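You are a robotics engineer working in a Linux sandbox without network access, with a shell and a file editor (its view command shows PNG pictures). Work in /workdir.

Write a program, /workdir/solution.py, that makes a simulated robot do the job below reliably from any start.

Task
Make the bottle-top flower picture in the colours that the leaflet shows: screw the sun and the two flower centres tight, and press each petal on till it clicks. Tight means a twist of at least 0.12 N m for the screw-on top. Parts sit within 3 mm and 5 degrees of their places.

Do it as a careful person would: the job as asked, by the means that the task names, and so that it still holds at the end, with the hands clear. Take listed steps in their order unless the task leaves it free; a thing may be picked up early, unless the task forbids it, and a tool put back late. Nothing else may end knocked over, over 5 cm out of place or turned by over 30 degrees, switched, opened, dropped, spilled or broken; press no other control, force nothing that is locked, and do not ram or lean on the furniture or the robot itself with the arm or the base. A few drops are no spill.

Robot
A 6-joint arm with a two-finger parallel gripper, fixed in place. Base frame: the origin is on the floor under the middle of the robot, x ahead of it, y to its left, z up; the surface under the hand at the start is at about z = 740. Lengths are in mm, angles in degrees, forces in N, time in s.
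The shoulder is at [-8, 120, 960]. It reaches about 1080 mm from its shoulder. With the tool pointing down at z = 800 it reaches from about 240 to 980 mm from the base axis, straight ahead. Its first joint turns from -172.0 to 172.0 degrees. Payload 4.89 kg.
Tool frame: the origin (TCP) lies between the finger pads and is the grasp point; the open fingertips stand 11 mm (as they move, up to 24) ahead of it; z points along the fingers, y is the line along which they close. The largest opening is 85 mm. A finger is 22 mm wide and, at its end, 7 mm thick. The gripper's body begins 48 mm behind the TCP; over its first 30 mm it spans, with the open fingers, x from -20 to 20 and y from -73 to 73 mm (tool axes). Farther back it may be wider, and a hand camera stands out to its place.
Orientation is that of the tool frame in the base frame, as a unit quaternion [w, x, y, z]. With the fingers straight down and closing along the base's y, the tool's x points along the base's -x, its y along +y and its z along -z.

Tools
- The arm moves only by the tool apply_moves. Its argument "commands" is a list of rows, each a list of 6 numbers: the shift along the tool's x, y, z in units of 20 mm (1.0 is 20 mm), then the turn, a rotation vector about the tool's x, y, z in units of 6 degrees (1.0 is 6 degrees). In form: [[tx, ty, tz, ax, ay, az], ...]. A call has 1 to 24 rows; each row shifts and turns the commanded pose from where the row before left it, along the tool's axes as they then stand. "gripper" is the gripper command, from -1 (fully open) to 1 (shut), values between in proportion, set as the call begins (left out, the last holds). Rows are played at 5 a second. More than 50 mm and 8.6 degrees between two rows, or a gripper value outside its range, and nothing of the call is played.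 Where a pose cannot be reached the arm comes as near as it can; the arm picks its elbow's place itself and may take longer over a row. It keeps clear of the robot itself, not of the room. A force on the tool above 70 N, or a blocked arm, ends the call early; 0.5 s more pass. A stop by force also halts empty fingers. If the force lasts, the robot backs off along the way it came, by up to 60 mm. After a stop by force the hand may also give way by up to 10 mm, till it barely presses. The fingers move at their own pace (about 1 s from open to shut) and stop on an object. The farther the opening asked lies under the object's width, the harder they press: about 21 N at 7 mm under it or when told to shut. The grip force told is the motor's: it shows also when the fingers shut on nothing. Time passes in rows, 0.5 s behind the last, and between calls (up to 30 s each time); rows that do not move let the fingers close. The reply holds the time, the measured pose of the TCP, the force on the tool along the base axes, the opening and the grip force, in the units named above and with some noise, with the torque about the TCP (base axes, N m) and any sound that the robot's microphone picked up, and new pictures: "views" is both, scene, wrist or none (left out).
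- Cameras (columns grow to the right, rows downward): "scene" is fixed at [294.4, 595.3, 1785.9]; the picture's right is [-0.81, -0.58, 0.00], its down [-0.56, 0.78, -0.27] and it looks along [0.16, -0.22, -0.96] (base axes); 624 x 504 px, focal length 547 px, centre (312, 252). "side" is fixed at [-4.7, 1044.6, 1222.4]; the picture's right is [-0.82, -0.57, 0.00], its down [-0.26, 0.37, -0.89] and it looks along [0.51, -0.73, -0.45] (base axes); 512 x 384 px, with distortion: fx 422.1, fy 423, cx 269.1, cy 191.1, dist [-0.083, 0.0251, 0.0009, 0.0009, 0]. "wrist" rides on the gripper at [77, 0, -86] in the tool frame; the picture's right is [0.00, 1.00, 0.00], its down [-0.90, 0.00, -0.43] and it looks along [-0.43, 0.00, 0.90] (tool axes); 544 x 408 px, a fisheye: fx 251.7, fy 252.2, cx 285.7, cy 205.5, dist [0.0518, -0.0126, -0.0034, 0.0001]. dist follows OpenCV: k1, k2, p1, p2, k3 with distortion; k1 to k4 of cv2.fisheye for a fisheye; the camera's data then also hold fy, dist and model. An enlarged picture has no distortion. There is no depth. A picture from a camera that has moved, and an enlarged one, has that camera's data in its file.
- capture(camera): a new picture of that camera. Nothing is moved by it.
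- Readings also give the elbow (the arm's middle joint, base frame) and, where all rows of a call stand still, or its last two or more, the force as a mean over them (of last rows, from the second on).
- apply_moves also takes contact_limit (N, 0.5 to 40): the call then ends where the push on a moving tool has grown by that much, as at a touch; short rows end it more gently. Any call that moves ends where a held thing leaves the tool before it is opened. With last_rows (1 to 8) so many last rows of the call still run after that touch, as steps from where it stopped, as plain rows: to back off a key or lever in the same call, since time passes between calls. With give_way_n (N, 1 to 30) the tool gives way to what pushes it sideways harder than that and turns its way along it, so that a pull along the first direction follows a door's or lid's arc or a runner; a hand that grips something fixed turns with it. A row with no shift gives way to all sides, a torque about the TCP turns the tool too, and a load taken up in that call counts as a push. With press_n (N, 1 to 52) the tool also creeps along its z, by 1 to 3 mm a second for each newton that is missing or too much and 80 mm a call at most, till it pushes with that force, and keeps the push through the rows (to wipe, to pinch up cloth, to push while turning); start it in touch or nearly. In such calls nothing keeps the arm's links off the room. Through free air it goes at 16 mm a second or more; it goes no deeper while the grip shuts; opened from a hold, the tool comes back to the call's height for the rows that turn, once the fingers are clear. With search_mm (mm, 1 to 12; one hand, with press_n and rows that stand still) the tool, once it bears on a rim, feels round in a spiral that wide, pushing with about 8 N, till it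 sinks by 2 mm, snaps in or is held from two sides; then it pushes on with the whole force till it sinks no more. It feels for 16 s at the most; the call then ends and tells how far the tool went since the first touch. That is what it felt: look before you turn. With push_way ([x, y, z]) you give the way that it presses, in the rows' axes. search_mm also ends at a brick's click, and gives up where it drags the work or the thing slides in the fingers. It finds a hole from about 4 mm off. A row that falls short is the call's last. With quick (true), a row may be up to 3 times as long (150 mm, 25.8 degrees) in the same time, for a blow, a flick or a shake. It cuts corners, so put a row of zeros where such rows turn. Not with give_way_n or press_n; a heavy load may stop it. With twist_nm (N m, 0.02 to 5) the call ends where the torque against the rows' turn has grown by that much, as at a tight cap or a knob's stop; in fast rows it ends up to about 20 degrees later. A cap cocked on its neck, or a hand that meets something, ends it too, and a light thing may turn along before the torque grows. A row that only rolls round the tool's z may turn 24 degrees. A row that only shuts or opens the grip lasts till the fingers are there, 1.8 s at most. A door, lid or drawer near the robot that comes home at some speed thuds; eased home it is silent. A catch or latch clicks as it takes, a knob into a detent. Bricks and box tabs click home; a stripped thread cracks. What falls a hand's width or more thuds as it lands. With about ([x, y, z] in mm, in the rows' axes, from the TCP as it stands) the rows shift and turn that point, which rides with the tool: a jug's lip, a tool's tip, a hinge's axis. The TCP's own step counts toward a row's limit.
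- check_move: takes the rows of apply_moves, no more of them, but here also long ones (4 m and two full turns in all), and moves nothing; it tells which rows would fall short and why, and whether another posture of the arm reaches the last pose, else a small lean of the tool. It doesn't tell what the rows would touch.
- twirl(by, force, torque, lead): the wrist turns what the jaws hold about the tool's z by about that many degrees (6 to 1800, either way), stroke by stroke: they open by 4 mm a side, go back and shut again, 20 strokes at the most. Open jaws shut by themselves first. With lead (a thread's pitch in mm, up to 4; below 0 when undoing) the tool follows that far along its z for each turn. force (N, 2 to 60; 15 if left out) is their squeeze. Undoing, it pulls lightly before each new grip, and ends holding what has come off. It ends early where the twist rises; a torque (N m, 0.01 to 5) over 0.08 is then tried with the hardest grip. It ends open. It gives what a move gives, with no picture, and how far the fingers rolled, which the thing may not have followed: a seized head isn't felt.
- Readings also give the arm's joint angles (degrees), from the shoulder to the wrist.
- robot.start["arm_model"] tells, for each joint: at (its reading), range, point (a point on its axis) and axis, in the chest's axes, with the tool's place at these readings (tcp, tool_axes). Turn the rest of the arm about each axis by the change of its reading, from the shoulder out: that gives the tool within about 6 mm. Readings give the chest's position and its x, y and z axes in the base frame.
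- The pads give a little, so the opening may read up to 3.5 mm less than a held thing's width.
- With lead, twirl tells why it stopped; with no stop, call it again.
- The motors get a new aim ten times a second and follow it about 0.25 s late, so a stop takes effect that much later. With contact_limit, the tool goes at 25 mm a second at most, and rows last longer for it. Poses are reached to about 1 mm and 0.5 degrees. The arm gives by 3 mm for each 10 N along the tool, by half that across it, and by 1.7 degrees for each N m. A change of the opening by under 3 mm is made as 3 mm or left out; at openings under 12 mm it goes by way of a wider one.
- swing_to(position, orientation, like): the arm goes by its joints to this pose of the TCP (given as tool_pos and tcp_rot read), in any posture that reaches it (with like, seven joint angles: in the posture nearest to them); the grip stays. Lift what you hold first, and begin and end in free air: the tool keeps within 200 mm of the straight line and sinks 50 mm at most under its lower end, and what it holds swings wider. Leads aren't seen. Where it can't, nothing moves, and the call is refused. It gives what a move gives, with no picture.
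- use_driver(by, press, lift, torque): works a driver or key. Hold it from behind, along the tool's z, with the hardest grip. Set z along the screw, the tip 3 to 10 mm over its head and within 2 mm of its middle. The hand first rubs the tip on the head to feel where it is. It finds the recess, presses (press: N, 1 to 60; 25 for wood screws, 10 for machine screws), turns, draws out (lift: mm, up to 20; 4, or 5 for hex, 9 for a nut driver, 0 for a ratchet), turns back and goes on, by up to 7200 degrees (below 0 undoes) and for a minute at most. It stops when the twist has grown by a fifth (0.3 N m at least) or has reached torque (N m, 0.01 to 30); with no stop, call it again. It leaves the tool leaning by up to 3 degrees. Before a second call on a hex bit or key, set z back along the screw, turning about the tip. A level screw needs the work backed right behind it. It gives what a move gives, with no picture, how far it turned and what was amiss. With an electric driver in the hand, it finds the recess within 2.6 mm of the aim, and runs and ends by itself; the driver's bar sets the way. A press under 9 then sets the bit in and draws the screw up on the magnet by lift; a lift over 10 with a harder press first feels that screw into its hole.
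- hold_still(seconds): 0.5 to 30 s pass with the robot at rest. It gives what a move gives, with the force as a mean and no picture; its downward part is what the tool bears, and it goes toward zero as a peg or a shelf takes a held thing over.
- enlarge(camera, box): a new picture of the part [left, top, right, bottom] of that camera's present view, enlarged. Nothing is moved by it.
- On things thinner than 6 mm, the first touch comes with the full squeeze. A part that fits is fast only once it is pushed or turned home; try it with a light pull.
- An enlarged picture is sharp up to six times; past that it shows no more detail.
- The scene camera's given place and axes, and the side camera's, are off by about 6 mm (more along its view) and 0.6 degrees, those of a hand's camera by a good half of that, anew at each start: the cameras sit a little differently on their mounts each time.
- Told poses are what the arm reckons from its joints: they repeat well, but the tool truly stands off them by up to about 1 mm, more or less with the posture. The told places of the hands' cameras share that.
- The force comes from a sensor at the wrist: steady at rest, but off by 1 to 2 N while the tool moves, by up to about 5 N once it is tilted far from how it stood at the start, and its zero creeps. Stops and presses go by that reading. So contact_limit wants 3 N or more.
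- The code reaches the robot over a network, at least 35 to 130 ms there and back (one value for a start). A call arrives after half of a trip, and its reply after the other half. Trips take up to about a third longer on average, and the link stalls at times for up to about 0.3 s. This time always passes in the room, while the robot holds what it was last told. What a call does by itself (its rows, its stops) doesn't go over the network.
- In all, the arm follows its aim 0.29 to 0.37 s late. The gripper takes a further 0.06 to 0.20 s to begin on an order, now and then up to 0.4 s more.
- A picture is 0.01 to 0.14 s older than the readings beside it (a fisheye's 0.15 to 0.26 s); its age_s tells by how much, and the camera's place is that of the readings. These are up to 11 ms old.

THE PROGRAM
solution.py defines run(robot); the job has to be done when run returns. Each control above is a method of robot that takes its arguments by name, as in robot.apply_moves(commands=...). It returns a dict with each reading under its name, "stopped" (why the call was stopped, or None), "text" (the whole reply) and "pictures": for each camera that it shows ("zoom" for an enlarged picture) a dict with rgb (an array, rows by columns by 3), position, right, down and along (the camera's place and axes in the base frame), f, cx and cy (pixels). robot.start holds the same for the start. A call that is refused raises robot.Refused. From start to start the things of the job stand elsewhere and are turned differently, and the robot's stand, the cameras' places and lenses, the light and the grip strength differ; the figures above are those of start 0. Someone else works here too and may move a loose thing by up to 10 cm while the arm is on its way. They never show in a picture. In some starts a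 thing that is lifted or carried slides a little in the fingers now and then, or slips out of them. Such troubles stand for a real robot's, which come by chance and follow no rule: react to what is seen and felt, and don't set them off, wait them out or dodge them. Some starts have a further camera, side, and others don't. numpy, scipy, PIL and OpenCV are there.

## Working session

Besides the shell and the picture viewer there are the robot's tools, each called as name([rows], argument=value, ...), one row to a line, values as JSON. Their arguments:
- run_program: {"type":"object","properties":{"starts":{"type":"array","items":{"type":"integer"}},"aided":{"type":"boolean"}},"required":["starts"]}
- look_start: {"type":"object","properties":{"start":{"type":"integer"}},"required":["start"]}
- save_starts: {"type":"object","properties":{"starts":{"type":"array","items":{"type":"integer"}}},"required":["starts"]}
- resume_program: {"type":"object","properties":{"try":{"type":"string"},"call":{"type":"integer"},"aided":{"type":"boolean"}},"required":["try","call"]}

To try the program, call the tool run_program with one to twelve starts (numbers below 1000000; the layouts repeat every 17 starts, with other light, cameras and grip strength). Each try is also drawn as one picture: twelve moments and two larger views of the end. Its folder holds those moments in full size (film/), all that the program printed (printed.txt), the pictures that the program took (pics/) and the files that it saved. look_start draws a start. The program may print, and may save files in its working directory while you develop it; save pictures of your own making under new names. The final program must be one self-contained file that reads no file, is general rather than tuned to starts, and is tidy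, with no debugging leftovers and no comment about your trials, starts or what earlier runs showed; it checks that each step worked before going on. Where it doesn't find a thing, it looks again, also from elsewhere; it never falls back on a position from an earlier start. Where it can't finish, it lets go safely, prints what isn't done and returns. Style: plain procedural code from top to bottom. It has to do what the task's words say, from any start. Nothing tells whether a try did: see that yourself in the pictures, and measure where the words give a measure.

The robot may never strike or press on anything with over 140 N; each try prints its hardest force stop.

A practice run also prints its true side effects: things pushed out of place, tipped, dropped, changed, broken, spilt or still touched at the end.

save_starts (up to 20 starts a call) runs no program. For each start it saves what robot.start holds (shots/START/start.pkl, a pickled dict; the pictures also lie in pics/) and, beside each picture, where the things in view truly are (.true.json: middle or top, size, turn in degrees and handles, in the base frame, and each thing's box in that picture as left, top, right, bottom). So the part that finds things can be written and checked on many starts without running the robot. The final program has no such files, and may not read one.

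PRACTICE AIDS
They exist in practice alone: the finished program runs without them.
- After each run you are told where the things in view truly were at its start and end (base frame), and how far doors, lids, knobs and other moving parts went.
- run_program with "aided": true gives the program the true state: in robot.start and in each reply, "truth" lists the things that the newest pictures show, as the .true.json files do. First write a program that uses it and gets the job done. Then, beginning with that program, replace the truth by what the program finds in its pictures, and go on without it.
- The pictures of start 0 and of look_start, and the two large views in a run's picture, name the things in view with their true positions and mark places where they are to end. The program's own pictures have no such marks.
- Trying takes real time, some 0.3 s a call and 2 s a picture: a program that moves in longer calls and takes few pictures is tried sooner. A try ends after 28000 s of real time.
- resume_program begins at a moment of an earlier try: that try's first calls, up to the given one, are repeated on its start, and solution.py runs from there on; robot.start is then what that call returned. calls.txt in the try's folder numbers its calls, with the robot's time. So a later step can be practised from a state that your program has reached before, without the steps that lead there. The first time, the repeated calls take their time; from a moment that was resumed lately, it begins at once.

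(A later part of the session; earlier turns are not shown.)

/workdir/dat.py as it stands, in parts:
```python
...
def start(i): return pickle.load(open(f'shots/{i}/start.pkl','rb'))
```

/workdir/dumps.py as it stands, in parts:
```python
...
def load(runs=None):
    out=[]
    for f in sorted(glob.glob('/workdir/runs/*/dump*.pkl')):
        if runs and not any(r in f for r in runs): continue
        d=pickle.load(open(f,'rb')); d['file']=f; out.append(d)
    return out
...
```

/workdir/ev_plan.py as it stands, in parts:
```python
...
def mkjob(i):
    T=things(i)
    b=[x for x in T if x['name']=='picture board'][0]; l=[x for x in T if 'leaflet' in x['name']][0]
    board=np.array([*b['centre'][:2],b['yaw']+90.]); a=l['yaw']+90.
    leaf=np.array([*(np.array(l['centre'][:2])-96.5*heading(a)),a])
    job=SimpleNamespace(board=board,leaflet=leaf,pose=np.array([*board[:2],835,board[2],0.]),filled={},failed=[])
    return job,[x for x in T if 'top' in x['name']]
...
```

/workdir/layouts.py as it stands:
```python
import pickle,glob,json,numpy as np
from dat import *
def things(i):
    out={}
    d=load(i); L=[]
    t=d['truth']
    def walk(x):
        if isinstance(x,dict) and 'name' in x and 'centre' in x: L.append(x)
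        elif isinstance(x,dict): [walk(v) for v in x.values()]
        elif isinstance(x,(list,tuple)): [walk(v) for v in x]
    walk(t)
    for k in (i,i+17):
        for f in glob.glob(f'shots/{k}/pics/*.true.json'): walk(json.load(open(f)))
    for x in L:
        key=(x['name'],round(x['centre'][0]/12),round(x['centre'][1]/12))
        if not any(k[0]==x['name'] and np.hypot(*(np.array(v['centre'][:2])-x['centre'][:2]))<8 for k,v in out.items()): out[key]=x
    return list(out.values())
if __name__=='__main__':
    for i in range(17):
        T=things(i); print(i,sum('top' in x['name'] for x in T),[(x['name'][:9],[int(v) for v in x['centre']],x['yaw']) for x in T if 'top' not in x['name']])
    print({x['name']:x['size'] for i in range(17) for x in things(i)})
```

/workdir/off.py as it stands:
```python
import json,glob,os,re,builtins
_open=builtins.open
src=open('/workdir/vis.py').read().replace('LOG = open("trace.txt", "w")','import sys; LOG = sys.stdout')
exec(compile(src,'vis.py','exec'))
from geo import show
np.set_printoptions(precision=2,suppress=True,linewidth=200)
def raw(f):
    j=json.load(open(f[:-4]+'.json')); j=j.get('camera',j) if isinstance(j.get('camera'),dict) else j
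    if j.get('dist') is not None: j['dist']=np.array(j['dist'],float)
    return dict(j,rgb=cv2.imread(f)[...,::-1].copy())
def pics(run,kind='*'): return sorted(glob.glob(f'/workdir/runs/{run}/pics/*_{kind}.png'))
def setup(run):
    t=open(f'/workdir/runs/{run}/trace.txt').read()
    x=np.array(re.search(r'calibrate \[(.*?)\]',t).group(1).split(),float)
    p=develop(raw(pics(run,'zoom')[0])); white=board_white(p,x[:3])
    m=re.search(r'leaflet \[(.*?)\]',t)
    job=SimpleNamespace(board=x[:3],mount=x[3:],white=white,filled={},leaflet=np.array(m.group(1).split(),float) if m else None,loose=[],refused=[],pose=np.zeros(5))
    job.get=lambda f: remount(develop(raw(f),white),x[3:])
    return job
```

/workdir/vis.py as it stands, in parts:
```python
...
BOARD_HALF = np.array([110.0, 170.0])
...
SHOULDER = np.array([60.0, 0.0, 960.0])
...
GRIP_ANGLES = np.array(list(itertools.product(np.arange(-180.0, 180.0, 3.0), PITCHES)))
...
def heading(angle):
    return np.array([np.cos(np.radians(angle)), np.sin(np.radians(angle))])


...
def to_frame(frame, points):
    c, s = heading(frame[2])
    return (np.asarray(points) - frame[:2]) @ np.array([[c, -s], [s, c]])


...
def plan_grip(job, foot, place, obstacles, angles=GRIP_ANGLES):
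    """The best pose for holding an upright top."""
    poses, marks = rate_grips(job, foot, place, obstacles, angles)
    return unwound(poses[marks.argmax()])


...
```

```bash
cd /workdir && cat src/b_vision.py src/c_leaflet.py
```

```text
# ---------------------------------------------------------------- geometry and cameras

def turn(vector):
    return Rotation.from_rotvec(vector, degrees=True).as_matrix()


def heading(angle):
    return np.array([np.cos(np.radians(angle)), np.sin(np.radians(angle))])


def bearing(vector):
    return np.degrees(np.arctan2(vector[1], vector[0]))


def wrap(angle):
    return (angle + 180.0) % 360.0 - 180.0


def from_frame(frame, points):
    """Points of a plane frame (x, y, angle) in base coordinates."""
    c, s = heading(frame[2])
    return np.asarray(points) @ np.array([[c, s], [-s, c]]) + frame[:2]


def to_frame(frame, points):
    c, s = heading(frame[2])
    return (np.asarray(points) - frame[:2]) @ np.array([[c, -s], [s, c]])


def at_height(points, z):
    points = np.asarray(points, float)
    return np.concatenate([points, np.broadcast_to(z, points.shape[:-1])[..., None]], -1)


def project(pic, points):
    q = (np.asarray(points, float) - pic["position"]) @ pic["axes"]
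    x, y, z, d = q[..., 0], q[..., 1], q[..., 2], pic.get("dist")
    if pic.get("model") == "fisheye":
        r = np.hypot(x, y) + 1e-9
        t = np.arctan2(r, z)
        scale = t * np.polyval([d[3], d[2], d[1], d[0], 1.0], t * t) / r
        a, b = x * scale, y * scale
    else:
        a, b = x / np.maximum(z, 1e-3), y / np.maximum(z, 1e-3)
        if d is not None:
            r2 = np.minimum(a * a + b * b, 2.0)
            k = np.polyval([d[4], d[1], d[0], 1.0], r2)
            a, b = (a * k + 2 * d[2] * a * b + d[3] * (r2 + 2 * a * a),
                    b * k + 2 * d[3] * a * b + d[2] * (r2 + 2 * b * b))
    return np.stack([pic["f"] * a + pic["cx"], pic.get("fy", pic["f"]) * b + pic["cy"]], -1) - 0.5


def on_plane(pic, pixels, z):
    """Where the rays through some pixels meet the level plane at height z."""
    lens = np.array([[pic["f"], 0, pic["cx"]], [0, pic.get("fy", pic["f"]), pic["cy"]], [0, 0, 1.0]])
    undo = cv2.fisheye.undistortPoints if pic.get("model") == "fisheye" else cv2.undistortPoints
    flat = undo(np.asarray(pixels, float).reshape(-1, 1, 2) + 0.5, lens, pic.get("dist"))[:, 0]
    rays = at_height(flat, 1.0) @ pic["axes"].T
    return (pic["position"] + rays * (z - pic["position"][2]) / np.minimum(rays[:, 2:], -1e-3))[:, :2]


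def remount(pic, offset):
    """The picture with its camera shifted and turned along its own axes."""
    return dict(pic, position=pic["position"] + pic["axes"] @ offset[:3], axes=pic["axes"] @ turn(offset[3:6]))


def sample(image, pixels):
    grid = np.clip(pixels, -10, 5000).astype(np.float32).reshape(-1, pixels.shape[-2], 2)
    values = cv2.remap(image, grid[..., 0], grid[..., 1], cv2.INTER_LINEAR)
    return values.reshape(pixels.shape[:-1] + image.shape[2:])


def inside(pic, pixels, margin=2.0):
    height, width = pic["rgb"].shape[:2]
    return ((pixels >= margin) & (pixels <= np.array([width, height]) - 1 - margin)).all(-1)


# ---------------------------------------------------------------- colours and round things

def guess_white(rgb):
    """The colour of the bright, nearly grey parts of a picture."""
    pixels = cv2.blur(rgb, (3, 3)).reshape(-1, 3).astype(float)
    greys = pixels[(np.ptp(pixels, axis=1) < 0.25 * pixels.max(1)) & (pixels.max(1) < 250)]
    if len(greys) < 500:
        return np.full(3, 200.0)
    return np.median(greys[greys.sum(1) >= np.percentile(greys.sum(1), 70)], axis=0)


def develop(raw, white=None):
    """Add the camera's axes and white-balanced colour planes to a picture."""
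    white = guess_white(raw["rgb"]) if white is None else white
    rgb = cv2.GaussianBlur((raw["rgb"] / white).astype(np.float32), (0, 0), 0.8)
    logs = 1.5 * np.log(rgb + 0.35)
    shade = logs.mean(2, keepdims=True)
    u, _, v = np.linalg.svd(np.array([raw["right"], raw["down"], raw["along"]], float).T)
    return dict(raw, position=np.array(raw["position"], float), axes=u @ v,
                hsv=cv2.cvtColor(rgb, cv2.COLOR_RGB2HSV), tones=np.dstack([logs - shade, shade]))


def has_colour(hsv, colour, darkest=0.2):
    low, high, palest, deepest = COLOURS[colour]
    return (((hsv[..., 0] - low) % 360 <= high - low) & (hsv[..., 1] >= palest) & (hsv[..., 1] <= deepest)
            & (hsv[..., 2] > darkest))


def colour_at(pic, pixels):
    """Hue, saturation and value at the nearest pixels; black outside the picture."""
    height, width = pic["rgb"].shape[:2]
    index = np.clip(np.round(pixels), 0, [width - 1, height - 1]).astype(int)
    return pic["hsv"][index[..., 1], index[..., 0]] * inside(pic, pixels, 0)[..., None]


RING = np.array([heading(a) for a in np.arange(0, 360, 4.0)])
NORMALS = np.array([heading(a) for a in np.arange(0, 360, 7.5)])


def top_profile(place):
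    radius, height = TOP_RADIUS[place], TOP_HEIGHT[place]
    return [(radius - 0.1, 0.0), (radius - 0.3, height - 1.6), (radius - 1.2, height)]


def solid(profile, foot, rotation=np.eye(3)):
    """Points on the rims of a round solid that stands on the point foot."""
    return np.vstack([at_height(r * RING, h) for r, h in profile]) @ rotation.T + foot


def lying_top(place, lie, whole=True):
    """Points on the rims of a top, or on its upper rim alone.

    Its lie is its middle and the level rotation vector that tips it over.
    """
    rotation = turn([*lie[3:], 0.0])
    profile = top_profile(place) if whole else [(TOP_RADIUS[place] - 0.1, TOP_HEIGHT[place])]
    return solid(profile, lie[:3] - rotation[:, 2] * TOP_HEIGHT[place] / 2, rotation)


def edge_score(pic, inner, outer, colour):
    """How well rows of pixel pairs straddle the outline of a coloured thing, from 0 to 1."""
    contrast = np.linalg.norm(sample(pic["tones"], inner) - sample(pic["tones"], outer), axis=-1)
    return (has_colour(colour_at(pic, inner), colour, 0.1) * inside(pic, outer) * contrast / (contrast + 0.1)).mean(-1)


def outline_scores(pic, points, shifts, colour):
    """The edge score of a solid's outline for each of some shifts that lie close together."""
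    centre, normals = shifts.mean(0), NORMALS[::2]
    pixels = project(pic, points + centre) - project(pic, centre)
    outlines = project(pic, shifts)[:, None] + pixels[(pixels @ normals.T).argmax(0)]
    step = 2.0 * normals * pic["f"] / np.linalg.norm(centre - pic["position"])
    return edge_score(pic, outlines - step, outlines + step, colour)


def find_blobs(pic, colour, profile, z, sizes=PLAIN):
    """Places of patches that have the colour and about the size of a solid standing at height z.

    Of a few such solids that touch, the one with the clearest outline is given.
    """
    mask = has_colour(pic["hsv"], colour, 0.55 if colour == "white" else 0.2).astype(np.uint8)
    mask = cv2.morphologyEx(mask, cv2.MORPH_OPEN, np.ones((3, 3), np.uint8))
    found, radius = [], profile[0][0]
    for contour in cv2.findContours(mask, cv2.RETR_LIST, cv2.CHAIN_APPROX_NONE)[0]:
        if len(contour) < 14 or cv2.contourArea(contour, oriented=True) > 0:
            continue
        flat = on_plane(pic, cv2.convexHull(contour)[:, 0], z + profile[-1][1] / 2)
        middle, reach = cv2.minEnclosingCircle(flat.astype(np.float32))
        if not 0.6 * radius < reach < 3.5 * radius:
            continue
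        outline = project(pic, solid(profile, [*middle, z])).astype(np.float32)
        size = (cv2.contourArea(contour) + 0.5 * len(contour)) / cv2.contourArea(cv2.convexHull(outline))
        if sizes[0] < size < PLAIN[1] and reach < 2.2 * radius:
            found.append(np.array(middle))
        elif PLAIN[1] <= size < sizes[1] and reach > 1.7 * radius:
            spots = middle + np.array(list(itertools.product(np.arange(-reach, reach, 2.0), repeat=2)))
            score = outline_scores(pic, solid(profile, np.zeros(3)), at_height(spots, z), colour)
            if score.max() > 0.72:
                found.append(spots[score.argmax()])
    return found


def find_edges(pic, points, colour, reach):
    """Look for the outline of a coloured solid within reach (mm) of where its points project.

    Returns the outermost point, the edge's distance and whether it was seen, for each of NORMALS.
    """
    pixels = project(pic, points)
    outermost = (pixels @ NORMALS.T).argmax(0)
    width = max(reach * pic["f"] / np.linalg.norm(points.mean(0) - pic["position"]), 3.0)
    steps = np.arange(-width - 1.5, width + 1.51, 0.5)
    lines = pixels[outermost, None] + steps[None, :, None] * NORMALS[:, None]
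    across = NORMALS[:, None, ::-1] * [-1, 1]
    tones = np.mean([sample(pic["tones"], lines + k * across) for k in (-1.5, 0, 1.5)], axis=0)
    change = (tones[:, 4:] - tones[:, :-4]) * [1, 1, 1, 0.8 if colour == "white" else 0.6]
    strength = np.linalg.norm(change, axis=2)
    before, peak, after = strength[:, :-2], strength[:, 1:-1], strength[:, 2:]
    own = np.any([has_colour(colour_at(pic, lines[:, 3:-3] - k * NORMALS[:, None]), colour, 0.1)
                  for k in (2, 4, 7)], axis=0)
    score = peak * (own & (peak >= before) & (peak >= after)) * np.exp(-0.5 * (steps[3:-3] / width) ** 2)
    place = steps[3:-3] + 0.25 * (after - before) / np.maximum(2 * peak - before - after, 1e-6)
    best = np.arange(len(NORMALS)), score.argmax(1)
    seen = (score[best] > 0.025) & inside(pic, lines[:, 0]) & inside(pic, lines[:, -1])
    return outermost, (pixels[outermost] * NORMALS).sum(1) + np.where(seen, place[best], 0.0), seen


def fit_outlines(model, start, spread, reaches=(3.0, 1.5, 1.0)):
    """Fit a model's parameters to the outlines in its pictures.

    model(parameters) lists (picture, points, colour), and spread is how far each parameter may
    be from its start. Returns the parameters and, for each solid, the share of its outline that fits.
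    """
    def misfits(x, edges):
        return [((project(pic, points[index]) * NORMALS).sum(1) - distance)
                * np.linalg.norm(points[0] - pic["position"]) / pic["f"]
                for (pic, points, _), (index, distance, _) in zip(model(x), edges)]

    def residuals(x, edges, scale):
        kept = np.concatenate([m[seen] for m, (_, _, seen) in zip(misfits(x, edges), edges)]) / scale
        return np.r_[np.sign(kept) * np.sqrt(np.log1p(kept ** 2)), 3.0 * (x - start) / spread]

    x = start = np.array(start, float)
    for reach in reaches:
        edges = [find_edges(pic, points, colour, reach) for pic, points, colour in model(x)]
        x = least_squares(residuals, x, args=(edges, 0.3 * reach), max_nfev=12).x
    return x, np.array([np.mean(seen & (np.abs(m) < 0.7)) for m, (_, _, seen) in zip(misfits(x, edges), edges)])


def fit_lie(pics, foot, colour, place):
    """How a top lies near a rough place, from pictures from several sides; None if no top is there.

    The wall of an upturned top mirrors the floor, so its open rim alone is tried as well as the whole outline.
    """
    middles = foot + np.array(list(itertools.product(range(-16, 17, 2), range(-16, 17, 2), np.arange(6, 25, 2.0))))
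    fits = []
    for whole, tilts in ((True, (0, 20, 43, 66, 90)), (False, (0, 20, 43))):
        guesses = []
        for tip in [tilt * heading(angle) for tilt in tilts for angle in range(0, 360, 30 if tilt else 360)]:
            lie = np.r_[0.0, 0.0, 0.0, tip]
            free = middles[middles[:, 2] + lying_top(place, lie)[:, 2].min() > foot[2] - 2.0]
            score = sum(outline_scores(pic, lying_top(place, lie, whole), free, colour) for pic in pics)
            guesses.append((score.max(), *free[score.argmax()], *tip))
        fits += [fit_outlines(lambda x: [(pic, lying_top(place, x, whole), colour) for pic in pics], guess[1:],
                              np.array([10.0, 10.0, 10.0, 60.0, 60.0])) for guess in sorted(guesses)[-4:]]
    lie, shares = max(fits, key=lambda fit: fit[1].mean() - (lying_top(place, fit[0])[:, 2].min() < foot[2] - 3.5))
    trace(None, "lie", colour, lie, shares, lie[:3] - foot, [f[1].mean().round(2) for f in fits])  # DEV
    return lie if shares.mean() > 0.65 else None


def looks_hollow(pic, middle, axis, colour, place):
    """Whether the end of a top that its axis points to is the open one: dark inside a bright rim."""
    across = np.linalg.svd(axis[None])[2][1:]
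    radii = TOP_RADIUS[place] - np.arange(0.4, 9.0, 0.4)
    pixels = project(pic, middle + axis * TOP_HEIGHT[place] / 2 + radii[:, None, None] * (RING @ across))
    shade = sample(pic["tones"], pixels)[..., 3]
    rim = np.where(has_colour(colour_at(pic, pixels), colour, 0.1), shade, shade.min())[:5].max(0)
    trace(None, "dip", np.median(rim - shade[7:].min(0)))  # DEV
    return np.median(rim - shade[7:].min(0)) > 0.24


# ---------------------------------------------------------------- the board

def board_features(filled):
    """(place, colour, profile, height) of what stands on the board; filled maps places to colours."""
    return [(p, filled[p], top_profile(p), SEAT_Z[p]) if p in filled else (p, "wood", PEG_PROFILE, BOARD_Z)
            for p in range(len(PLACES)) if p >= NECKS or p in filled]


def board_solids(pic, board, filled):
    spots = from_frame(board, PLACES)
    return [(pic, solid(profile, [*spots[p], z]), colour) for p, colour, profile, z in board_features(filled)]


def match_board(pic, filled, expected=None):
    """The board's frame that explains most pegs and tops in a picture, and how many it explains."""
    features = board_features(filled)
    model = PLACES[[f[0] for f in features]]
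    blobs = {colour: (profile, z) for _, colour, profile, z in features}
    blobs = [(colour, spot) for colour, kind in blobs.items() for spot in find_blobs(pic, colour, *kind)]
    if len(blobs) < 3:
        return None, 0
    spots = np.array([spot for _, spot in blobs])
    alike = np.array([[f[1] == colour for colour, _ in blobs] for f in features])
    best, best_score = (None, 0), 0.0
    for (a, i), (b, j) in itertools.combinations(np.argwhere(alike), 2):
        length = np.linalg.norm(model[b] - model[a])
        if a == b or abs(np.linalg.norm(spots[j] - spots[i]) - length) > 5.0:
            continue
        frame = np.array([0, 0, wrap(bearing(spots[j] - spots[i]) - bearing(model[b] - model[a]))])
        frame[:2] = (spots[i] + spots[j]) / 2 - from_frame(frame, (model[a] + model[b]) / 2)
        gaps = np.linalg.norm(from_frame(frame, model)[:, None] - spots, axis=2)
        gaps = np.where(alike, gaps, 99.0).min(1)
        score = np.sum(np.maximum(0, 1 - (gaps / 8.0) ** 2))
        if expected is not None and board_shift(frame, expected) < 12.0:
            score += 0.9
        if score > best_score:
            best, best_score = (frame, int(np.sum(gaps < 6.0))), score
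    return best


def board_shift(one, other):
    return np.linalg.norm(from_frame(one, PLACES) - from_frame(other, PLACES), axis=1).max()


def board_white(pic, board):
    """The colour of the board's blank parts."""
    blank = from_frame(board, [(x, y) for x in range(-90, 91, 10) for y in range(-150, 151, 10)])
    pixels = project(pic, at_height(blank, BOARD_Z))
    pixels = pixels[inside(pic, pixels)]
    pixels = pixels[has_colour(colour_at(pic, pixels), "white", 0.6)]
    return np.median(sample(pic["rgb"], pixels), axis=0) if len(pixels) > 40 else guess_white(pic["rgb"])


# ---------------------------------------------------------------- the leaflet

def on_leaflet(leaflet, points):
    """Base coordinates of points (up, left) of the leaflet's face, from the middle of its lower edge."""
    rise, recede = heading(LEAFLET_LEAN)
    return at_height(from_frame(leaflet, points * [recede, 1.0]), TABLE_Z + points[..., 0] * rise)


def locate_leaflet(pic, board):
    """The leaflet's frame, from the line between its paper and the table; None if that isn't clear."""
    paper = has_colour(pic["hsv"], "white", 0.4).astype(np.float32) - has_colour(pic["hsv"], "table", 0.1)
    rim = np.array([(0.0, y, 1, 0) for y in np.linspace(-195, 195, 14)]
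                   + [(up, side * LEAFLET_HALF_WIDTH, 0, -side) for side in (1, -1) for up in range(15, 80, 12)])
    probes = np.array([[rim[:, :2] + sign * gap * rim[:, 2:] for gap in (4.0, 11.0)] for sign in (1, -1)])
    best = np.array([BOARD_HALF[0] + 110.0, 0.0, 0.0])
    for step, span in (((10.0, 14.0, 3.0), (10, 14, 8)), ((2.5, 3.0, 0.6), (4, 5, 4))):
        trials = best + step * np.array(list(itertools.product(*[range(-n, n + 1) for n in span])))
        frames = np.c_[from_frame(board, trials[:, :2]), board[2] + trials[:, 2]]
        seen = sample(paper, project(pic, [on_leaflet(frame, probes).reshape(-1, 3) for frame in frames]))
        seen = seen.reshape(len(frames), 2, 2, -1)
        contrast = np.minimum(seen[:, 0], -seen[:, 1]).mean(1)
        winner = contrast.sum(1).argmax()
        best = trials[winner]
    lower, left, right = (part.mean() for part in np.split(contrast[winner], [14, 20]))
    return frames[winner] if lower > 0.45 and max(left, right) > 0.45 else None


def read_leaflet(pic, leaflet):
    """The colour of each place in a finished picture on the leaflet; None if none is wholly in view."""
    grid = np.stack(np.meshgrid(np.arange(0, 290, 0.5), np.arange(-210, 210, 0.5), indexing="ij"), -1)
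    face = colour_at(pic, project(pic, on_leaflet(leaflet, grid)))
    paper = np.median(np.r_[face[has_colour(face, "white", 0.3), 2], 1.0])
    masks = np.array([has_colour(face, colour, paper * (0.75 if colour == "white" else 0.2))
                      for colour in TOP_COLOURS])
    dots = []
    for mask in masks[np.array(TOP_COLOURS) != "white"].astype(np.uint8):
        _, _, stats, middles = cv2.connectedComponentsWithStats(
            cv2.morphologyEx(mask, cv2.MORPH_OPEN, np.ones((7, 7), np.uint8)))
        dots += [middle[::-1] for middle, area in zip(middles, stats[:, 4]) if 100 < area < 1100]
    dots = np.array(dots).reshape(-1, 2)
    left, right = NECKS, NECKS + 5
    fits = []
    for a, b in itertools.permutations(dots, 2):
        scale = np.linalg.norm(a - b) / np.linalg.norm(PLACES[left] - PLACES[right])
        angle = wrap(bearing(a - b) - bearing(PLACES[left] - PLACES[right]))
        if not 0.45 < scale < 1.3 or abs(angle) > 15:
            continue
        spots = from_frame([*a, angle], scale * (PLACES - PLACES[left]))
        for _ in range(3):
            gaps = np.linalg.norm(spots[:, None] - dots, axis=2) / scale
            near = gaps.min(1) < 17.0
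            terms = at_height(PLACES, 1.0)
            if near.sum() >= 6:
                spots = terms @ np.linalg.lstsq(terms[near], dots[gaps.argmin(1)][near], rcond=None)[0]
        if np.sum(gaps.min(1) < 7.0) >= len(PLACES) - 3:
            fits.append((np.median(gaps.min(1)), scale, spots))
    for _, scale, spots in sorted(fits, key=lambda fit: fit[0]):
        patches = spots[:, None] + scale * np.vstack([r * NORMALS for r in (2.0, 5.0, 8.0)])
        rows, columns = np.clip(patches, 0, np.array(face.shape[:2]) - 1).astype(int).transpose(2, 0, 1)
        votes = masks[:, rows, columns].mean(2)
        if votes.max(0).min() > 0.6:
            return [TOP_COLOURS[k] for k in votes.argmax(0)]
    return None
```

```bash
cd /workdir && cat ev_far.py ev_plan.py story.sh build.sh bd.sh drops.sh; ls runs | tail -40; ls runs/027_start66 runs/027_start61; python3 - <<'E'
import pickle
s=pickle.load(open('shots/17/start.pkl','rb'))
import pprint
pprint.pprint(s['arm_model'])
E
```

```text
from ev_plan import *
job,tops=mkjob(15); foot=np.array([919,669,740.])
def terms(poses):
    axes = rotation_of(poses); left = at_height(heading(base_angle(poses) + 90.0).T, 0.0)
    link = np.cross(axes[..., 2], left); link /= np.linalg.norm(link, axis=1, keepdims=True)
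    roll = bearing([-(link * axes[..., 0]).sum(1), (link * axes[..., 1]).sum(1)])
    joint = backed_off(poses, TOOL_LENGTH)[:, :3] - WRIST_LINK * link; forearm = joint - WRIST_ASIDE * left
    return np.linalg.norm(forearm - SHOULDER, axis=1), roll
import off
for pit in (-45,-36,-27,30,45,54,60):
    A=np.array([(y,pit) for y in np.arange(-180,180,3.)])
    real=off.clearance; off.clearance=lambda j,p: np.full(len(p),50.)
    P,_=off.rate_grips(job,foot,1,[],A); off.clearance=real
    reach,roll=terms(P); c=np.min([clearance(job,backed_off(P,d)) for d in (0,30,80)],axis=0)
    ok=reach<812; print(pit,'min reach %.0f'%reach.min(),[(int(a),int(r),int(ro),int(cc)) for a,r,ro,cc in zip(A[ok,0],reach[ok],roll[ok],c[ok])][::2])
from off import *
from layouts import things
import sys
def mkjob(i):
    T=things(i)
    b=[x for x in T if x['name']=='picture board'][0]; l=[x for x in T if 'leaflet' in x['name']][0]
    board=np.array([*b['centre'][:2],b['yaw']+90.]); a=l['yaw']+90.
    leaf=np.array([*(np.array(l['centre'][:2])-96.5*heading(a)),a])
    job=SimpleNamespace(board=board,leaflet=leaf,pose=np.array([*board[:2],835,board[2],0.]),filled={},failed=[])
    return job,[x for x in T if 'top' in x['name']]
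if __name__=='__main__':
  for i in range(17):
    job,tops=mkjob(i)
    for t in tops:
        place=0 if t['size'][0]>35 else 1 if t['name'].startswith('screw') else 3
        foot=np.array([*t['centre'][:2],740.])
        out=[]
        for P in (np.arange(-60,61,3.),np.arange(-27,61,3.)):
            try:
                g=plan_grip(job,foot,place,[],P); out.append((round(g[3]),round(g[4]),round(clearance(job,g[None])[0])))
            except Setback as e: out.append(None)
        if out[0] is None or out[0][1]!=0 or out[0][2]<8: print(i,foot[:2],'leaf',to_frame(job.leaflet,foot[:2]).round(),out)
#!/bin/bash
# one line for each run: setbacks other than slips, counted
for d in runs/$1_start*; do echo "$d drops $(grep -c DROP $d/trace.txt) slips $(grep -c 'SETBACK the top has slipped' $d/trace.txt) putdowns $(grep -c 'put down' $d/trace.txt) | $(grep SETBACK $d/trace.txt | grep -v 'left the tool\|has slipped' | sed -E 's/ *SETBACK //; s/ *\[.*//' | sort | uniq -c | tr -s ' ' | tr '\n' ';')"; done
#!/bin/bash
cd /workdir
cat src/a_head.py src/b_vision.py src/c_leaflet.py src/d_arm.py src/e_job.py > vis.py
if [ "$1" = final ]; then grep -v '# DEV' vis.py | python3 -c "import sys,re; sys.stdout.write(re.sub(r'\n{4,}','\n\n\n',sys.stdin.read()))" > solution.py; else cp vis.py solution.py; fi
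python3 -m pyflakes solution.py 2>/dev/null || python3 -c "import ast;ast.parse(open('solution.py').read())"
#!/bin/bash
# dev build with injected drops
cd /workdir; ./build.sh; sed -i "s/DROPS = SimpleNamespace(chance=0.0/DROPS = SimpleNamespace(chance=${1:-0.33}/" solution.py
sed -i 's/print("Setback:", trouble)/pass/' solution.py
#!/bin/bash
# compact story of the rescues in a run
grep -E "DROP|SETBACK| lie |truth|righting|put down|left the tool" runs/$1/trace.txt | sed -E 's/ +/ /g; s/([0-9]\.[0-9])[0-9]+/\1/g; s/the commanded pose.*//' | awk '{k=$1 $2 $3 $4 $5; if(k==p && $1=="SETBACK"){n++} else {if(n)print "  x"n; n=0; print}; p=k} END{if(n)print "  x"n}' | grep -v "SETBACK the held thing left" | cut -c1-${2:-125}
021_start11
021_start13
021_start5
021_start6
022_start6
023_start6
024_start13
024_start2
024_start6
024_start8
025_start12
025_start14
025_start2
025_start4
025_start6
025_start7
026_start39
026_start40
026_start45
026_start51
026_start52
026_start53
026_start54
026_start55
026_start56
026_start57
026_start58
026_start59
027_start54
027_start60
027_start61
027_start62
027_start63
027_start64
027_start65
027_start66
027_start67
027_start68
027_start69
027_start70
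runs/027_start61:
calls.txt
dump000.pkl
dump001.pkl
dump002.pkl
dump003.pkl
dump004.pkl
dump005.pkl
dump006.pkl
dump007.pkl
dump008.pkl
dump009.pkl
film
film.png
pics
printed.txt
solution.py
trace.txt

runs/027_start66:
calls.txt
film
film.png
pics
printed.txt
solution.py
trace.txt
{'at': [28.62, -1.37, 0.0, 104.86, 103.52, 89.99, 28.6],
 'axis': [[0.0, 0.0, 1.0],
          [-0.4791, 0.8778, 0.0],
          [0.0, 0.0, 0.0],
          [-0.4791, 0.8778, 0.0],
          [0.4791, -0.8778, 0.0],
          [-0.8778, -0.4791, -0.0006],
          [0.0004, 0.0005, -1.0]],
 'point': [[60.0, 0.0, 0.0],
           [-6.1, 121.1, 0.0],
           [-6.1, 121.1, 0.0],
           [47.7, 1.3, 424.9],
           [382.3, 183.9, 333.4],
           [321.5, 295.4, 333.4],
           [409.3, 343.3, 233.5]],
 'range': [[-170.0, 170.0],
           [-95.0, 112.0],
           [0.0, 0.0],
           [2.0, 164.0],
           [-66.0, 273.0],
           [-170.0, 170.0],
           [-175.0, 175.0]],
 'slides': [False, False, False, False, False, False, False],
 'tcp': [409.4, 343.4, 91.5],
 'tool_axes': [[-1.0, -0.0004, -0.0004],
               [-0.0004, 1.0, 0.0005],
               [0.0004, 0.0005, -1.0]]}
```

```bash
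cd /workdir && for d in runs/0{1,2}*_start*; do [ -f $d/trace.txt ] || continue; if ! grep -q DROP $d/trace.txt; then grep -H -B1 -A3 "left the tool\|has slipped\|has slid" $d/trace.txt | grep -v "^--" | sed -E 's/ +/ /g; s/runs\///; s/\/trace.txt//; s/([0-9]\.[0-9])[0-9]+/\1/g' | cut -c1-170 | grep -E "left the tool|SETBACK| lie " ; fi; done | head -90
```

```text
017_start10: SETBACK the top has slid in the fingers [629.2 273.4 835. 18. 0. ]
017_start29: SETBACK the top has slid in the fingers [628.9 311.8 835. 3. 0. ]
017_start7: . 540.9 [625.9, 539.4, 846.4] [-1.5, -0.5, 0.2] 0.0 stopped in row 5: the held thing left the tool; the commanded pose is now the measured one
017_start7: SETBACK stopped in row 5: the held thing left the tool; the commanded pose is now the measured one [625.9 539.4 846.4 33.2 -0.1]
019_start11: . 54.1 [664.6, -372.9, 847.4] [-0.1, -0.2, 0.4] 0.0 stopped in row 4: the held thing left the tool; the commanded pose is now the measured one
020_start34: SETBACK the top has slid in the fingers [629.2 314.2 835. 6. 0. ]
020_start39: . 40.2 [715.1, 171.9, 814.4] [-0.2, -0.1, -0.1] 27.2 stopped in row 4: the held thing left the tool; the commanded pose is now the measured one
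020_start39: SETBACK stopped in row 4: the held thing left the tool; the commanded pose is now the measured one [715.1 171.9 814.4 2.8 0. ]
020_start40: . 265.0 [629.5, 399.3, 837.6] [0.1, -0.6, -0.7] 0.0 stopped in row 4: the held thing left the tool; the commanded pose is now the measured one
020_start40: SETBACK stopped in row 4: the held thing left the tool; the commanded pose is now the measured one [629.5 399.3 837.6 31.4 -0.1]
020_start45: . 400.3 [593.4, -522.4, 848.2] [0.4, -0.3, -0.4] 0.0 stopped in row 5: the held thing left the tool; the commanded pose is now the measured one
020_start45: SETBACK stopped in row 5: the held thing left the tool; the commanded pose is now the measured one [ 593.4 -522.4 848.2 -54.2 0.0]
026_start40: SETBACK the top has slid in the fingers [656.7 370.9 835. 33. 0. ]
026_start40: . 470.6 [428.6, 420.8, 844.2] [0.2, 0.0, -1.1] 0.0 stopped in row 4: the held thing left the tool; the commanded pose is now the measured one
026_start40: SETBACK the top has slipped out of the fingers [428.6 420.8 844.2 32.9 -0.1]
026_start51: . 191.8 [660.9, 458.2, 835.2] [-0.4, -0.1, 0.5] 0.0 stopped in row 7: the held thing left the tool; the commanded pose is now the measured one
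026_start51: SETBACK the top has slipped out of the fingers [660.9 458.2 835.2 18.0 -0.2]
026_start51- lie yellow [644.2 455.2 773.1 -11.4 -19.4] [0.9 1. 1. ] [-0.8 -0.5 13.1] [np.float64(0.9), np.float64(0.9), np.float64(0.9), np.float64(0.9), np.float64(0.9)
026_start52: SETBACK the top has slid in the fingers [729.6 212.0 835. 3. 0. ]
026_start53: SETBACK the top has slid in the fingers [753.6 418.6 835. -36. 0. ]
026_start54: . 440.0 [536.5, 343.9, 839.4] [-0.2, 0.0, -0.4] 0.0 stopped in row 5: the held thing left the tool; the commanded pose is now the measured one
026_start54: SETBACK the top has slipped out of the fingers [536.5 343.9 839.4 27.8 0.4]
026_start54- lie red [470.9 369.1 746.6 1.2 -2.0] [1. 0.9 0.8] [-2.4 -1.3 6.6] [np.float64(0.6), np.float64(0.6), np.float64(0.5), np.float64(0.6), np.float64(0.8), np.fl
026_start54: . 607.8 [605.3, 447.7, 841.2] [-0.4, 0.2, -0.5] 0.0 thud stopped in row 4: the held thing left the tool; the commanded pose is now the measured one
026_start54: SETBACK the top has slipped out of the fingers [605.3 447.7 841.2 19.9 0.3 ]
026_start59: . 115.2 [511.9, 219.0, 844.8] [0.2, -0.1, -0.5] 0.0 stopped in row 3: the held thing left the tool; the commanded pose is now the measured one
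026_start59: SETBACK the top has slipped out of the fingers [511.9 219. 844.8 6.3 0.3]
027_start61: . 330.1 [662.8, 400.2, 835.3] [-0.5, 0.1, 0.3] 0.0 stopped in row 5: the held thing left the tool; the commanded pose is now the measured one
027_start61: SETBACK the top has slipped out of the fingers [662.8 400.2 835.3 3.6 0.1]
027_start65: . 223.2 [668.7, 445.2, 813.3] [0.2, -0.3, -0.2] 0.0 stopped in row 1: the held thing left the tool; the commanded pose is now the measured one
027_start65: SETBACK the top has slipped out of the fingers [668.7 445.2 813.3 17.9 0.0]
027_start65- lie yellow [668.8 445.0 774.4 0.3 -1.2] [1. 1. 1.] [-2.1 -0.8 14.4] [np.float64(1.0), np.float64(1.0), np.float64(0.7), np.float64(1.0), np.float64(0.8), np.
027_start65: . 627.6 [631.1, 679.0, 847.9] [0.9, 0.0, -0.7] 0.0 stopped in row 5: the held thing left the tool; the commanded pose is now the measured one
027_start65: SETBACK the top has slipped out of the fingers [631.1 679. 847.9 -5.9 0.1]
```

```bash
cd /workdir && cat > ev_moved.py <<'E'
from ev_plan import *
rng=np.random.default_rng(0)
tot=[]
for i in range(17):
    job,tops=mkjob(i); bad=0;n=0; far=0
    for t in tops:
        place=0 if t['size'][0]>35 else 1 if t['name'].startswith('screw') else 3
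        c=np.array(t['centre'][:2]); far=max(far,np.linalg.norm(c-SHOULDER[:2]))
        for k in range(12):
            s=c+rng.uniform(50,100)*heading(rng.uniform(0,360))
            a,l=to_frame(job.leaflet,s)
            if (a>-20 and abs(l)<230) or (np.abs(to_frame(job.board,s))<BOARD_HALF+18).all(): continue
            n+=1
            try:
                g=plan_grip(job,np.array([*s,740.]),place,[],GRIP_ANGLES[::3] if 0 else GRIP_ANGLES)
            except Setback: bad+=1
    print(i,len(tops),'far %.0f'%far,bad,n,flush=True); tot.append(bad/n)
print(np.mean(tot))
E
timeout 560 python3 ev_moved.py
```

```text
0 13 far 945 0 127
1 13 far 878 0 129
2 13 far 981 0 142
3 13 far 934 0 140
4 13 far 1028 5 141
5 13 far 869 0 124
6 13 far 895 0 140
7 13 far 981 0 136
8 13 far 1031 3 138
9 13 far 867 0 138
10 13 far 899 0 134
11 13 far 899 0 147
12 13 far 961 0 128
13 13 far 873 0 146
14 13 far 941 0 140
15 13 far 1009 4 138
16 13 far 1005 1 135
0.005505472823315779
```

```bash
cd /workdir && python3 - <<'E'
from ev_plan import *
for i in (0,10,15):
    T=things(i); job,tops=mkjob(i)
    print('layout',i)
    for t in T:
        if 'top' in t['name'] and i!=0: continue
        print('  ',t['name'],np.round(to_frame(job.board,t['centre'][:2])),round(t['centre'][2]),np.round(t['size']))
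E
grep -n "== place\|SETBACK\|left the tool\| lie " runs/027_start61/trace.txt | sed -E 's/ +/ /g' | cut -c1-150 | sed -n 1,60p
```

```text
layout 0
   screw-on top [-172.  114.] 747 [30. 30. 15.]
   screw-on top [  81. -240.] 747 [30. 30. 15.]
   screw-on top [   3. -423.] 747 [38. 38. 15.]
   press-on top [108. 241.] 746 [30. 30. 12.]
   press-on top [ -65. -224.] 746 [30. 30. 12.]
   press-on top [ 56. 287.] 746 [30. 30. 12.]
   press-on top [-205.  200.] 746 [30. 30. 12.]
   press-on top [  27. -272.] 746 [30. 30. 12.]
   press-on top [161. 286.] 746 [30. 30. 12.]
   press-on top [-191. -166.] 746 [30. 30. 12.]
   press-on top [-123. -287.] 746 [30. 30. 12.]
   press-on top [-269.  331.] 746 [30. 30. 12.]
   press-on top [-193.  311.] 746 [30. 30. 12.]
   picture board [0. 0.] 757 [340. 220.  34.]
   flower picture leaflet [251.  18.] 873 [420. 193. 265.]
   spindle gear [-70. 410.] 769 [40. 40. 58.]
layout 10
   spindle gear [-70. 410.] 769 [40. 40. 58.]
   picture board [0. 0.] 757 [340. 220.  34.]
   flower picture leaflet [275.  17.] 873 [420. 193. 265.]
layout 15
   picture board [0. 0.] 757 [340. 220.  34.]
   flower picture leaflet [234.   1.] 873 [420. 193. 265.]
   spindle gear [-70. 410.] 769 [40. 40. 58.]
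3: == place 0
15: == place 1
27: == place 2
39: == place 3
51: == place 4
63: == place 5
68: . 330.1 [662.8, 400.2, 835.3] [-0.5, 0.1, 0.3] 0.0 stopped in row 5: the held thing left the tool; the commanded pose is now the measured one
69: SETBACK the top has slipped out of the fingers [662.8 400.2 835.3 3.67 0.11]
81: == place 6
82: SETBACK the top is out of reach [585.3 419.5 836.1 3.09 0. ]
84: lie purple [585.34 419.7 766.44 -0.97 -4.25] [1. 0.98 0.85] [3.36 3.79 6.44] [np.float64(0.93), np.float64(0.94), np.float64(0.94), np.float64(0.9
85: SETBACK no loose purple top lies where one seemed to be [ 603.33 452.9 865.92 -120. -24. ]
87: lie purple [660.73 394.59 765.88 0.92 0.69] [1. 1. 1.] [2.99 1.12 5.88] [np.float64(1.0), np.float64(0.95), np.float64(0.97), np.float64(1.0), np.
88: SETBACK no loose purple top lies where one seemed to be [ 668.8 434.72 865.92 -105. -24. ]
91: SETBACK no loose purple top is to be seen [ 645.04 -222.74 1060. -20.84 0. ]
92: SETBACK the top is out of reach [ 645.04 -222.74 1060. -20.84 0. ]
94: lie purple [585.59 419.27 766.25 -1.11 2.27] [1. 0.96 0.9 ] [3.45 3.26 6.25] [np.float64(0.53), np.float64(0.54), np.float64(0.95), np.float64(0.9
95: SETBACK no loose purple top lies where one seemed to be [571.09 374.76 865.92 75. -24. ]
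97: lie purple [660.87 394.69 765.89 1.08 -1.1 ] [0.88 1. 1. ] [3.07 1.24 5.89] [np.float64(0.9), np.float64(0.96), np.float64(0.96), np.float64(0.96)
98: SETBACK no loose purple top lies where one seemed to be [ 688. 423.64 865.92 -135. -24. ]
101: SETBACK no loose purple top is to be seen [ 644.09 -221.99 1060. -20.81 0. ]
102: SETBACK the top is out of reach [ 644.09 -221.99 1060. -20.81 0. ]
104: lie purple [585.28 419.37 765.97 -1.08 0.59] [1. 0.98 0.98] [2.31 1.11 5.97] [np.float64(0.77), np.float64(0.65), np.float64(0.99), np.float64(0.
105: SETBACK no loose purple top lies where one seemed to be [561.61 381.27 865.92 60. -24. ]
106: == place 7
118: == place 8
130: == place 9
142: == place 10
154: == place 11
166: == place 12
190: == place 6
192: lie purple [661.12 394.54 765.93 -0.53 -0.27] [0.98 1. 1. ] [3.04 0.75 5.93] [np.float64(0.99), np.float64(0.99), np.float64(0.99), np.float64(0.
193: SETBACK no loose purple top lies where one seemed to be [658.08 351.08 865.92 90. -24. ]
196: SETBACK no loose purple top is to be seen [ 644.56 -222.2 1060. -20.81 0. ]
197: SETBACK the top is out of reach [ 644.56 -222.2 1060. -20.81 0. ]
199: lie purple [585.02 419.29 766.02 1.21 -1.1 ] [1. 0.94 1. ] [2.69 3.27 6.02] [np.float64(0.97), np.float64(0.98), np.float64(0.97), np.float64(0.9
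200: SETBACK no loose purple top lies where one seemed to be [582.33 458.72 865.92 -90. -24. ]
202: lie purple [660.97 394.67 766.15 1.54 -1.01] [0.96 1. 1. ] [2.54 1.16 6.15] [np.float64(0.97), np.float64(0.97), np.float64(0.99), np.float64(0.9
203: SETBACK no loose purple top lies where one seemed to be [ 669.49 434.76 865.92 -105. -24. ]
206: SETBACK no loose purple top is to be seen [ 644.79 -221.99 1060. -20.79 0. ]
207: SETBACK the top is out of reach [ 644.79 -221.99 1060. -20.79 0. ]
209: lie purple [661.1 394.45 766.11 -0.13 1.46] [0.96 1. 0.88] [2.29 0.62 6.11] [np.float64(0.94), np.float64(0.94), np.float64(0.94), np.float64(0.9
210: SETBACK no loose purple top lies where one seemed to be [669.87 352.57 865.92 105. -24. ]
212: lie purple [584.96 419.52 766.29 -1.13 -3.12] [1. 0.98 0.94] [1.26 1.68 6.29] [np.float64(0.97), np.float64(0.92), np.float64(0.9), np.float64(0.
213: SETBACK no loose purple top lies where one seemed to be [ 583.71 417.84 875. -105. 0. ]
216: SETBACK no loose purple top is to be seen [ 535.26 -180.7 1060. -20.82 -20. ]
```

View /workdir/runs/027_start61/film.png

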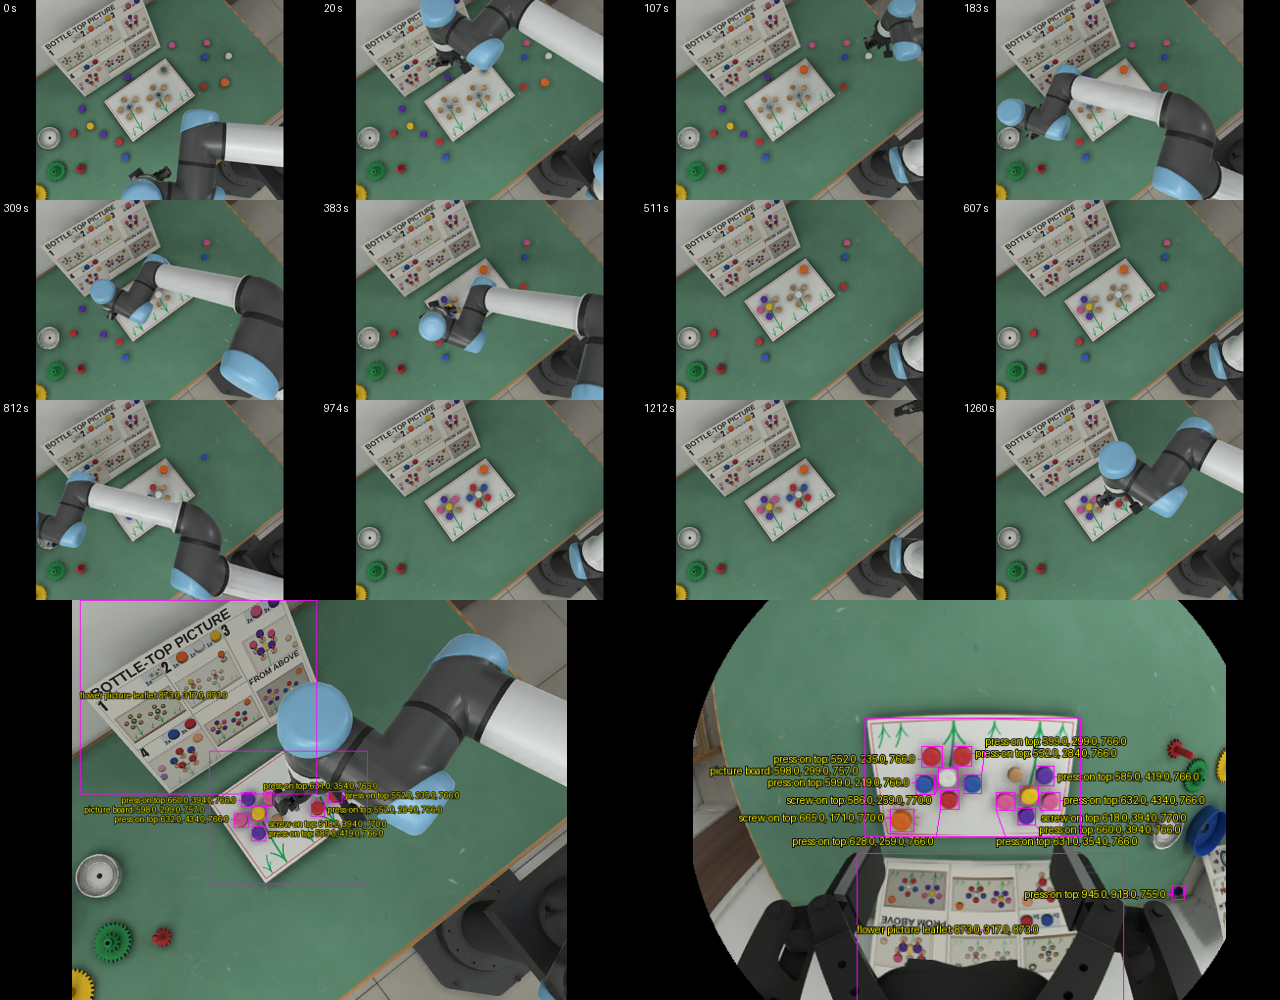

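```bash
cd /workdir && ./story.sh 026; ./story.sh 027; grep -n "== place\|SETBACK\|left the tool\| lie \|fallen" runs/027_start67/trace.txt | sed -E 's/ +/ /g' | cut -c1-150 | sed -n 1,60p
```

```text
runs/026_start39 drops 0 slips 0 putdowns 0 |  1 the purple top has been moved;
runs/026_start40 drops 0 slips 1 putdowns 2 |  1 the purple top has been moved; 1 the top has slid in the fingers;
runs/026_start45 drops 0 slips 0 putdowns 0 | 
runs/026_start51 drops 0 slips 1 putdowns 2 |  1 the blue top has been moved;
runs/026_start52 drops 0 slips 0 putdowns 1 |  1 the top has slid in the fingers;
runs/026_start53 drops 0 slips 0 putdowns 3 |  1 the top has slid in the fingers;
runs/026_start54 drops 0 slips 2 putdowns 3 |  2 no red top lies where one seemed to be; 1 the purple top has been moved; 19 the red top has been moved;
runs/026_start55 drops 0 slips 0 putdowns 1 |  1 the top is out of reach;
runs/026_start56 drops 0 slips 0 putdowns 0 |  1 the blue top has been moved;
runs/026_start57 drops 0 slips 0 putdowns 0 | 
runs/026_start58 drops 0 slips 0 putdowns 1 | 
runs/026_start59 drops 0 slips 1 putdowns 1 | 
runs/027_start54 drops 0 slips 0 putdowns 1 | 
runs/027_start60 drops 0 slips 0 putdowns 1 |  1 the top is out of reach; 1 the white top has been moved;
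runs/027_start61 drops 0 slips 1 putdowns 0 |  5 no loose purple top is to be seen; 10 no loose purple top lies where one seemed to be; 5 the top is out of reach;
runs/027_start62 drops 0 slips 0 putdowns 0 | 
runs/027_start63 drops 0 slips 0 putdowns 3 | 
runs/027_start64 drops 0 slips 0 putdowns 0 |  1 the purple top has been moved;
runs/027_start65 drops 0 slips 2 putdowns 3 | 
runs/027_start66 drops 0 slips 0 putdowns 0 |  2 no loose yellow top is to be seen; 3 no yellow top lies where one seemed to be; 14 the top is out of reach; 1 the yellow top has been moved;
runs/027_start67 drops 0 slips 0 putdowns 2 |  2 no loose purple top lies where one seemed to be;
runs/027_start68 drops 0 slips 0 putdowns 1 | 
runs/027_start69 drops 0 slips 0 putdowns 0 | 
runs/027_start70 drops 0 slips 0 putdowns 2 | 
3: == place 0
21: == place 1
33: == place 2
45: == place 3
57: == place 4
69: == place 5
81: == place 6
82: fallen purple [806.66 48.71] 0.85516495
83: lie purple [809.52 47.94 767.05 -1.04 -1.42] [0.92 1. 1. ] [ 2.87 -0.77 7.05] [np.float64(0.94), np.float64(0.96), np.float64(0.97), np.float64(0.
84: SETBACK no loose purple top lies where one seemed to be [817.71 7.46 865.92 105. -24. ]
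85: fallen purple [733.32 73.65] 0.85429984
86: lie purple [734.16 74.32 767.19 -0.37 -3. ] [1. 0.88 0.9 ] [0.84 0.67 7.19] [np.float64(0.92), np.float64(0.92), np.float64(0.78), np.float64(0.92
87: SETBACK no loose purple top lies where one seemed to be [738.97 52.57 872.71 105. -12. ]
99: == place 7
117: == place 8
129: == place 9
141: == place 10
153: == place 11
165: == place 12
```

```bash
cd /workdir && sed -n 87,98p runs/027_start67/trace.txt | sed -E 's/ +/ /g' | cut -c1-160; python3 - <<'E'
from ev_plan import *
job,tops=mkjob(67%17)
print(job.board,job.leaflet)
for t in tops: print(t['name'],t['centre'],np.round(to_frame(job.board,t['centre'][:2])))
E
grep -n "SETBACK" -B3 -A3 runs/027_start60/trace.txt runs/026_start55/trace.txt | sed -E 's/ +/ /g' | cut -c1-190
```

```text
 SETBACK no loose purple top lies where one seemed to be [738.97 52.57 872.71 105. -12. ]
 top purple [436.99 54.05] [-0.17 -0.16] [1.]
 dip 0.033268765
 grip [436.99 54.05 767. -12. 0. ] [41.]
 top purple [436.91 54.06] [-0.09 0.01] [1.]
 hold [-0.11 0.18 21.3 ] [0.25 0.44] [0.98]
 board [ 1.03 -0.76 -0.02] [0. 0. 1. 0.8 1. 1. 1. 1. 0. 0.3 0. 0. 0. ]
 . 432.3 [733.2, 24.9, 789.0] [0.3, 0.7, 0.6] 29.6 stopped in row 7: touch
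 rim 761.7 [-0.63 0.52]
 . 438.0 [733.3, 24.9, 798.1] [1.1, 0.6, 1.1] 0.0 stopped in row 5: touch
 face 774.1
 . 439.9 [733.2, 24.3, 796.4] [-7.1, 0.8, 20.7] 0.0 snap None
[748. -50.   0.] [913.63  -9.95  -3.  ]
screw-on top [765.0, 336.0, 747.0] [ 17. 386.]
screw-on top [672.0, -295.0, 747.0] [ -76. -245.]
screw-on top [992.0, -288.0, 747.0] [ 244. -238.]
press-on top [906.0, 266.0, 746.0] [158. 316.]
press-on top [984.0, -395.0, 746.0] [ 236. -345.]
press-on top [437.0, 53.0, 746.0] [-311.  103.]
press-on top [584.0, 139.0, 746.0] [-164.  189.]
press-on top [570.0, -319.0, 746.0] [-178. -269.]
press-on top [857.0, 178.0, 746.0] [109. 228.]
press-on top [833.0, -311.0, 746.0] [  85. -261.]
press-on top [846.0, -409.0, 746.0] [  98. -359.]
press-on top [665.0, 189.0, 746.0] [-83. 239.]
press-on top [754.0, 175.0, 746.0] [  6. 225.]
runs/027_start60/trace.txt-17- dip 0.0175924
runs/027_start60/trace.txt-18- grip [507.71 -68.48 771. -24. 0. ] [45.]
runs/027_start60/trace.txt-19- top white [507.71 -68.48] [0. 0.] [0.]
runs/027_start60/trace.txt:20: SETBACK the white top has been moved [507.71 -68.48 795. -24. 0. ]
runs/027_start60/trace.txt:21: SETBACK the top is out of reach [507.71 -68.48 835.1 -24. 0. ]
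runs/027_start60/trace.txt-22- top white [435.69 -17.4 ] [-0.2 0.14] [1.]
runs/027_start60/trace.txt-23- dip 0.011142507
runs/027_start60/trace.txt-24- grip [435.69 -17.4 771. -24. 0. ] [45.]
--
runs/026_start55/trace.txt-13- . 101.7 [717.1, 220.3, 801.5] [0.0, -0.2, 1.3] 0.0 stopped in row 5: touch
runs/026_start55/trace.txt-14- face 777.5
runs/026_start55/trace.txt-15- == place 1
runs/026_start55/trace.txt:16: SETBACK the top is out of reach [717.26 220.3 841.5 -1.72 0.23]
runs/026_start55/trace.txt-17- top white [875.86 50.76] [-0.16 0.26] [1.]
runs/026_start55/trace.txt-18- dip 0.02259767
runs/026_start55/trace.txt-19- grip [875.86 50.76 771. -27. 0. ] [25.69]
```

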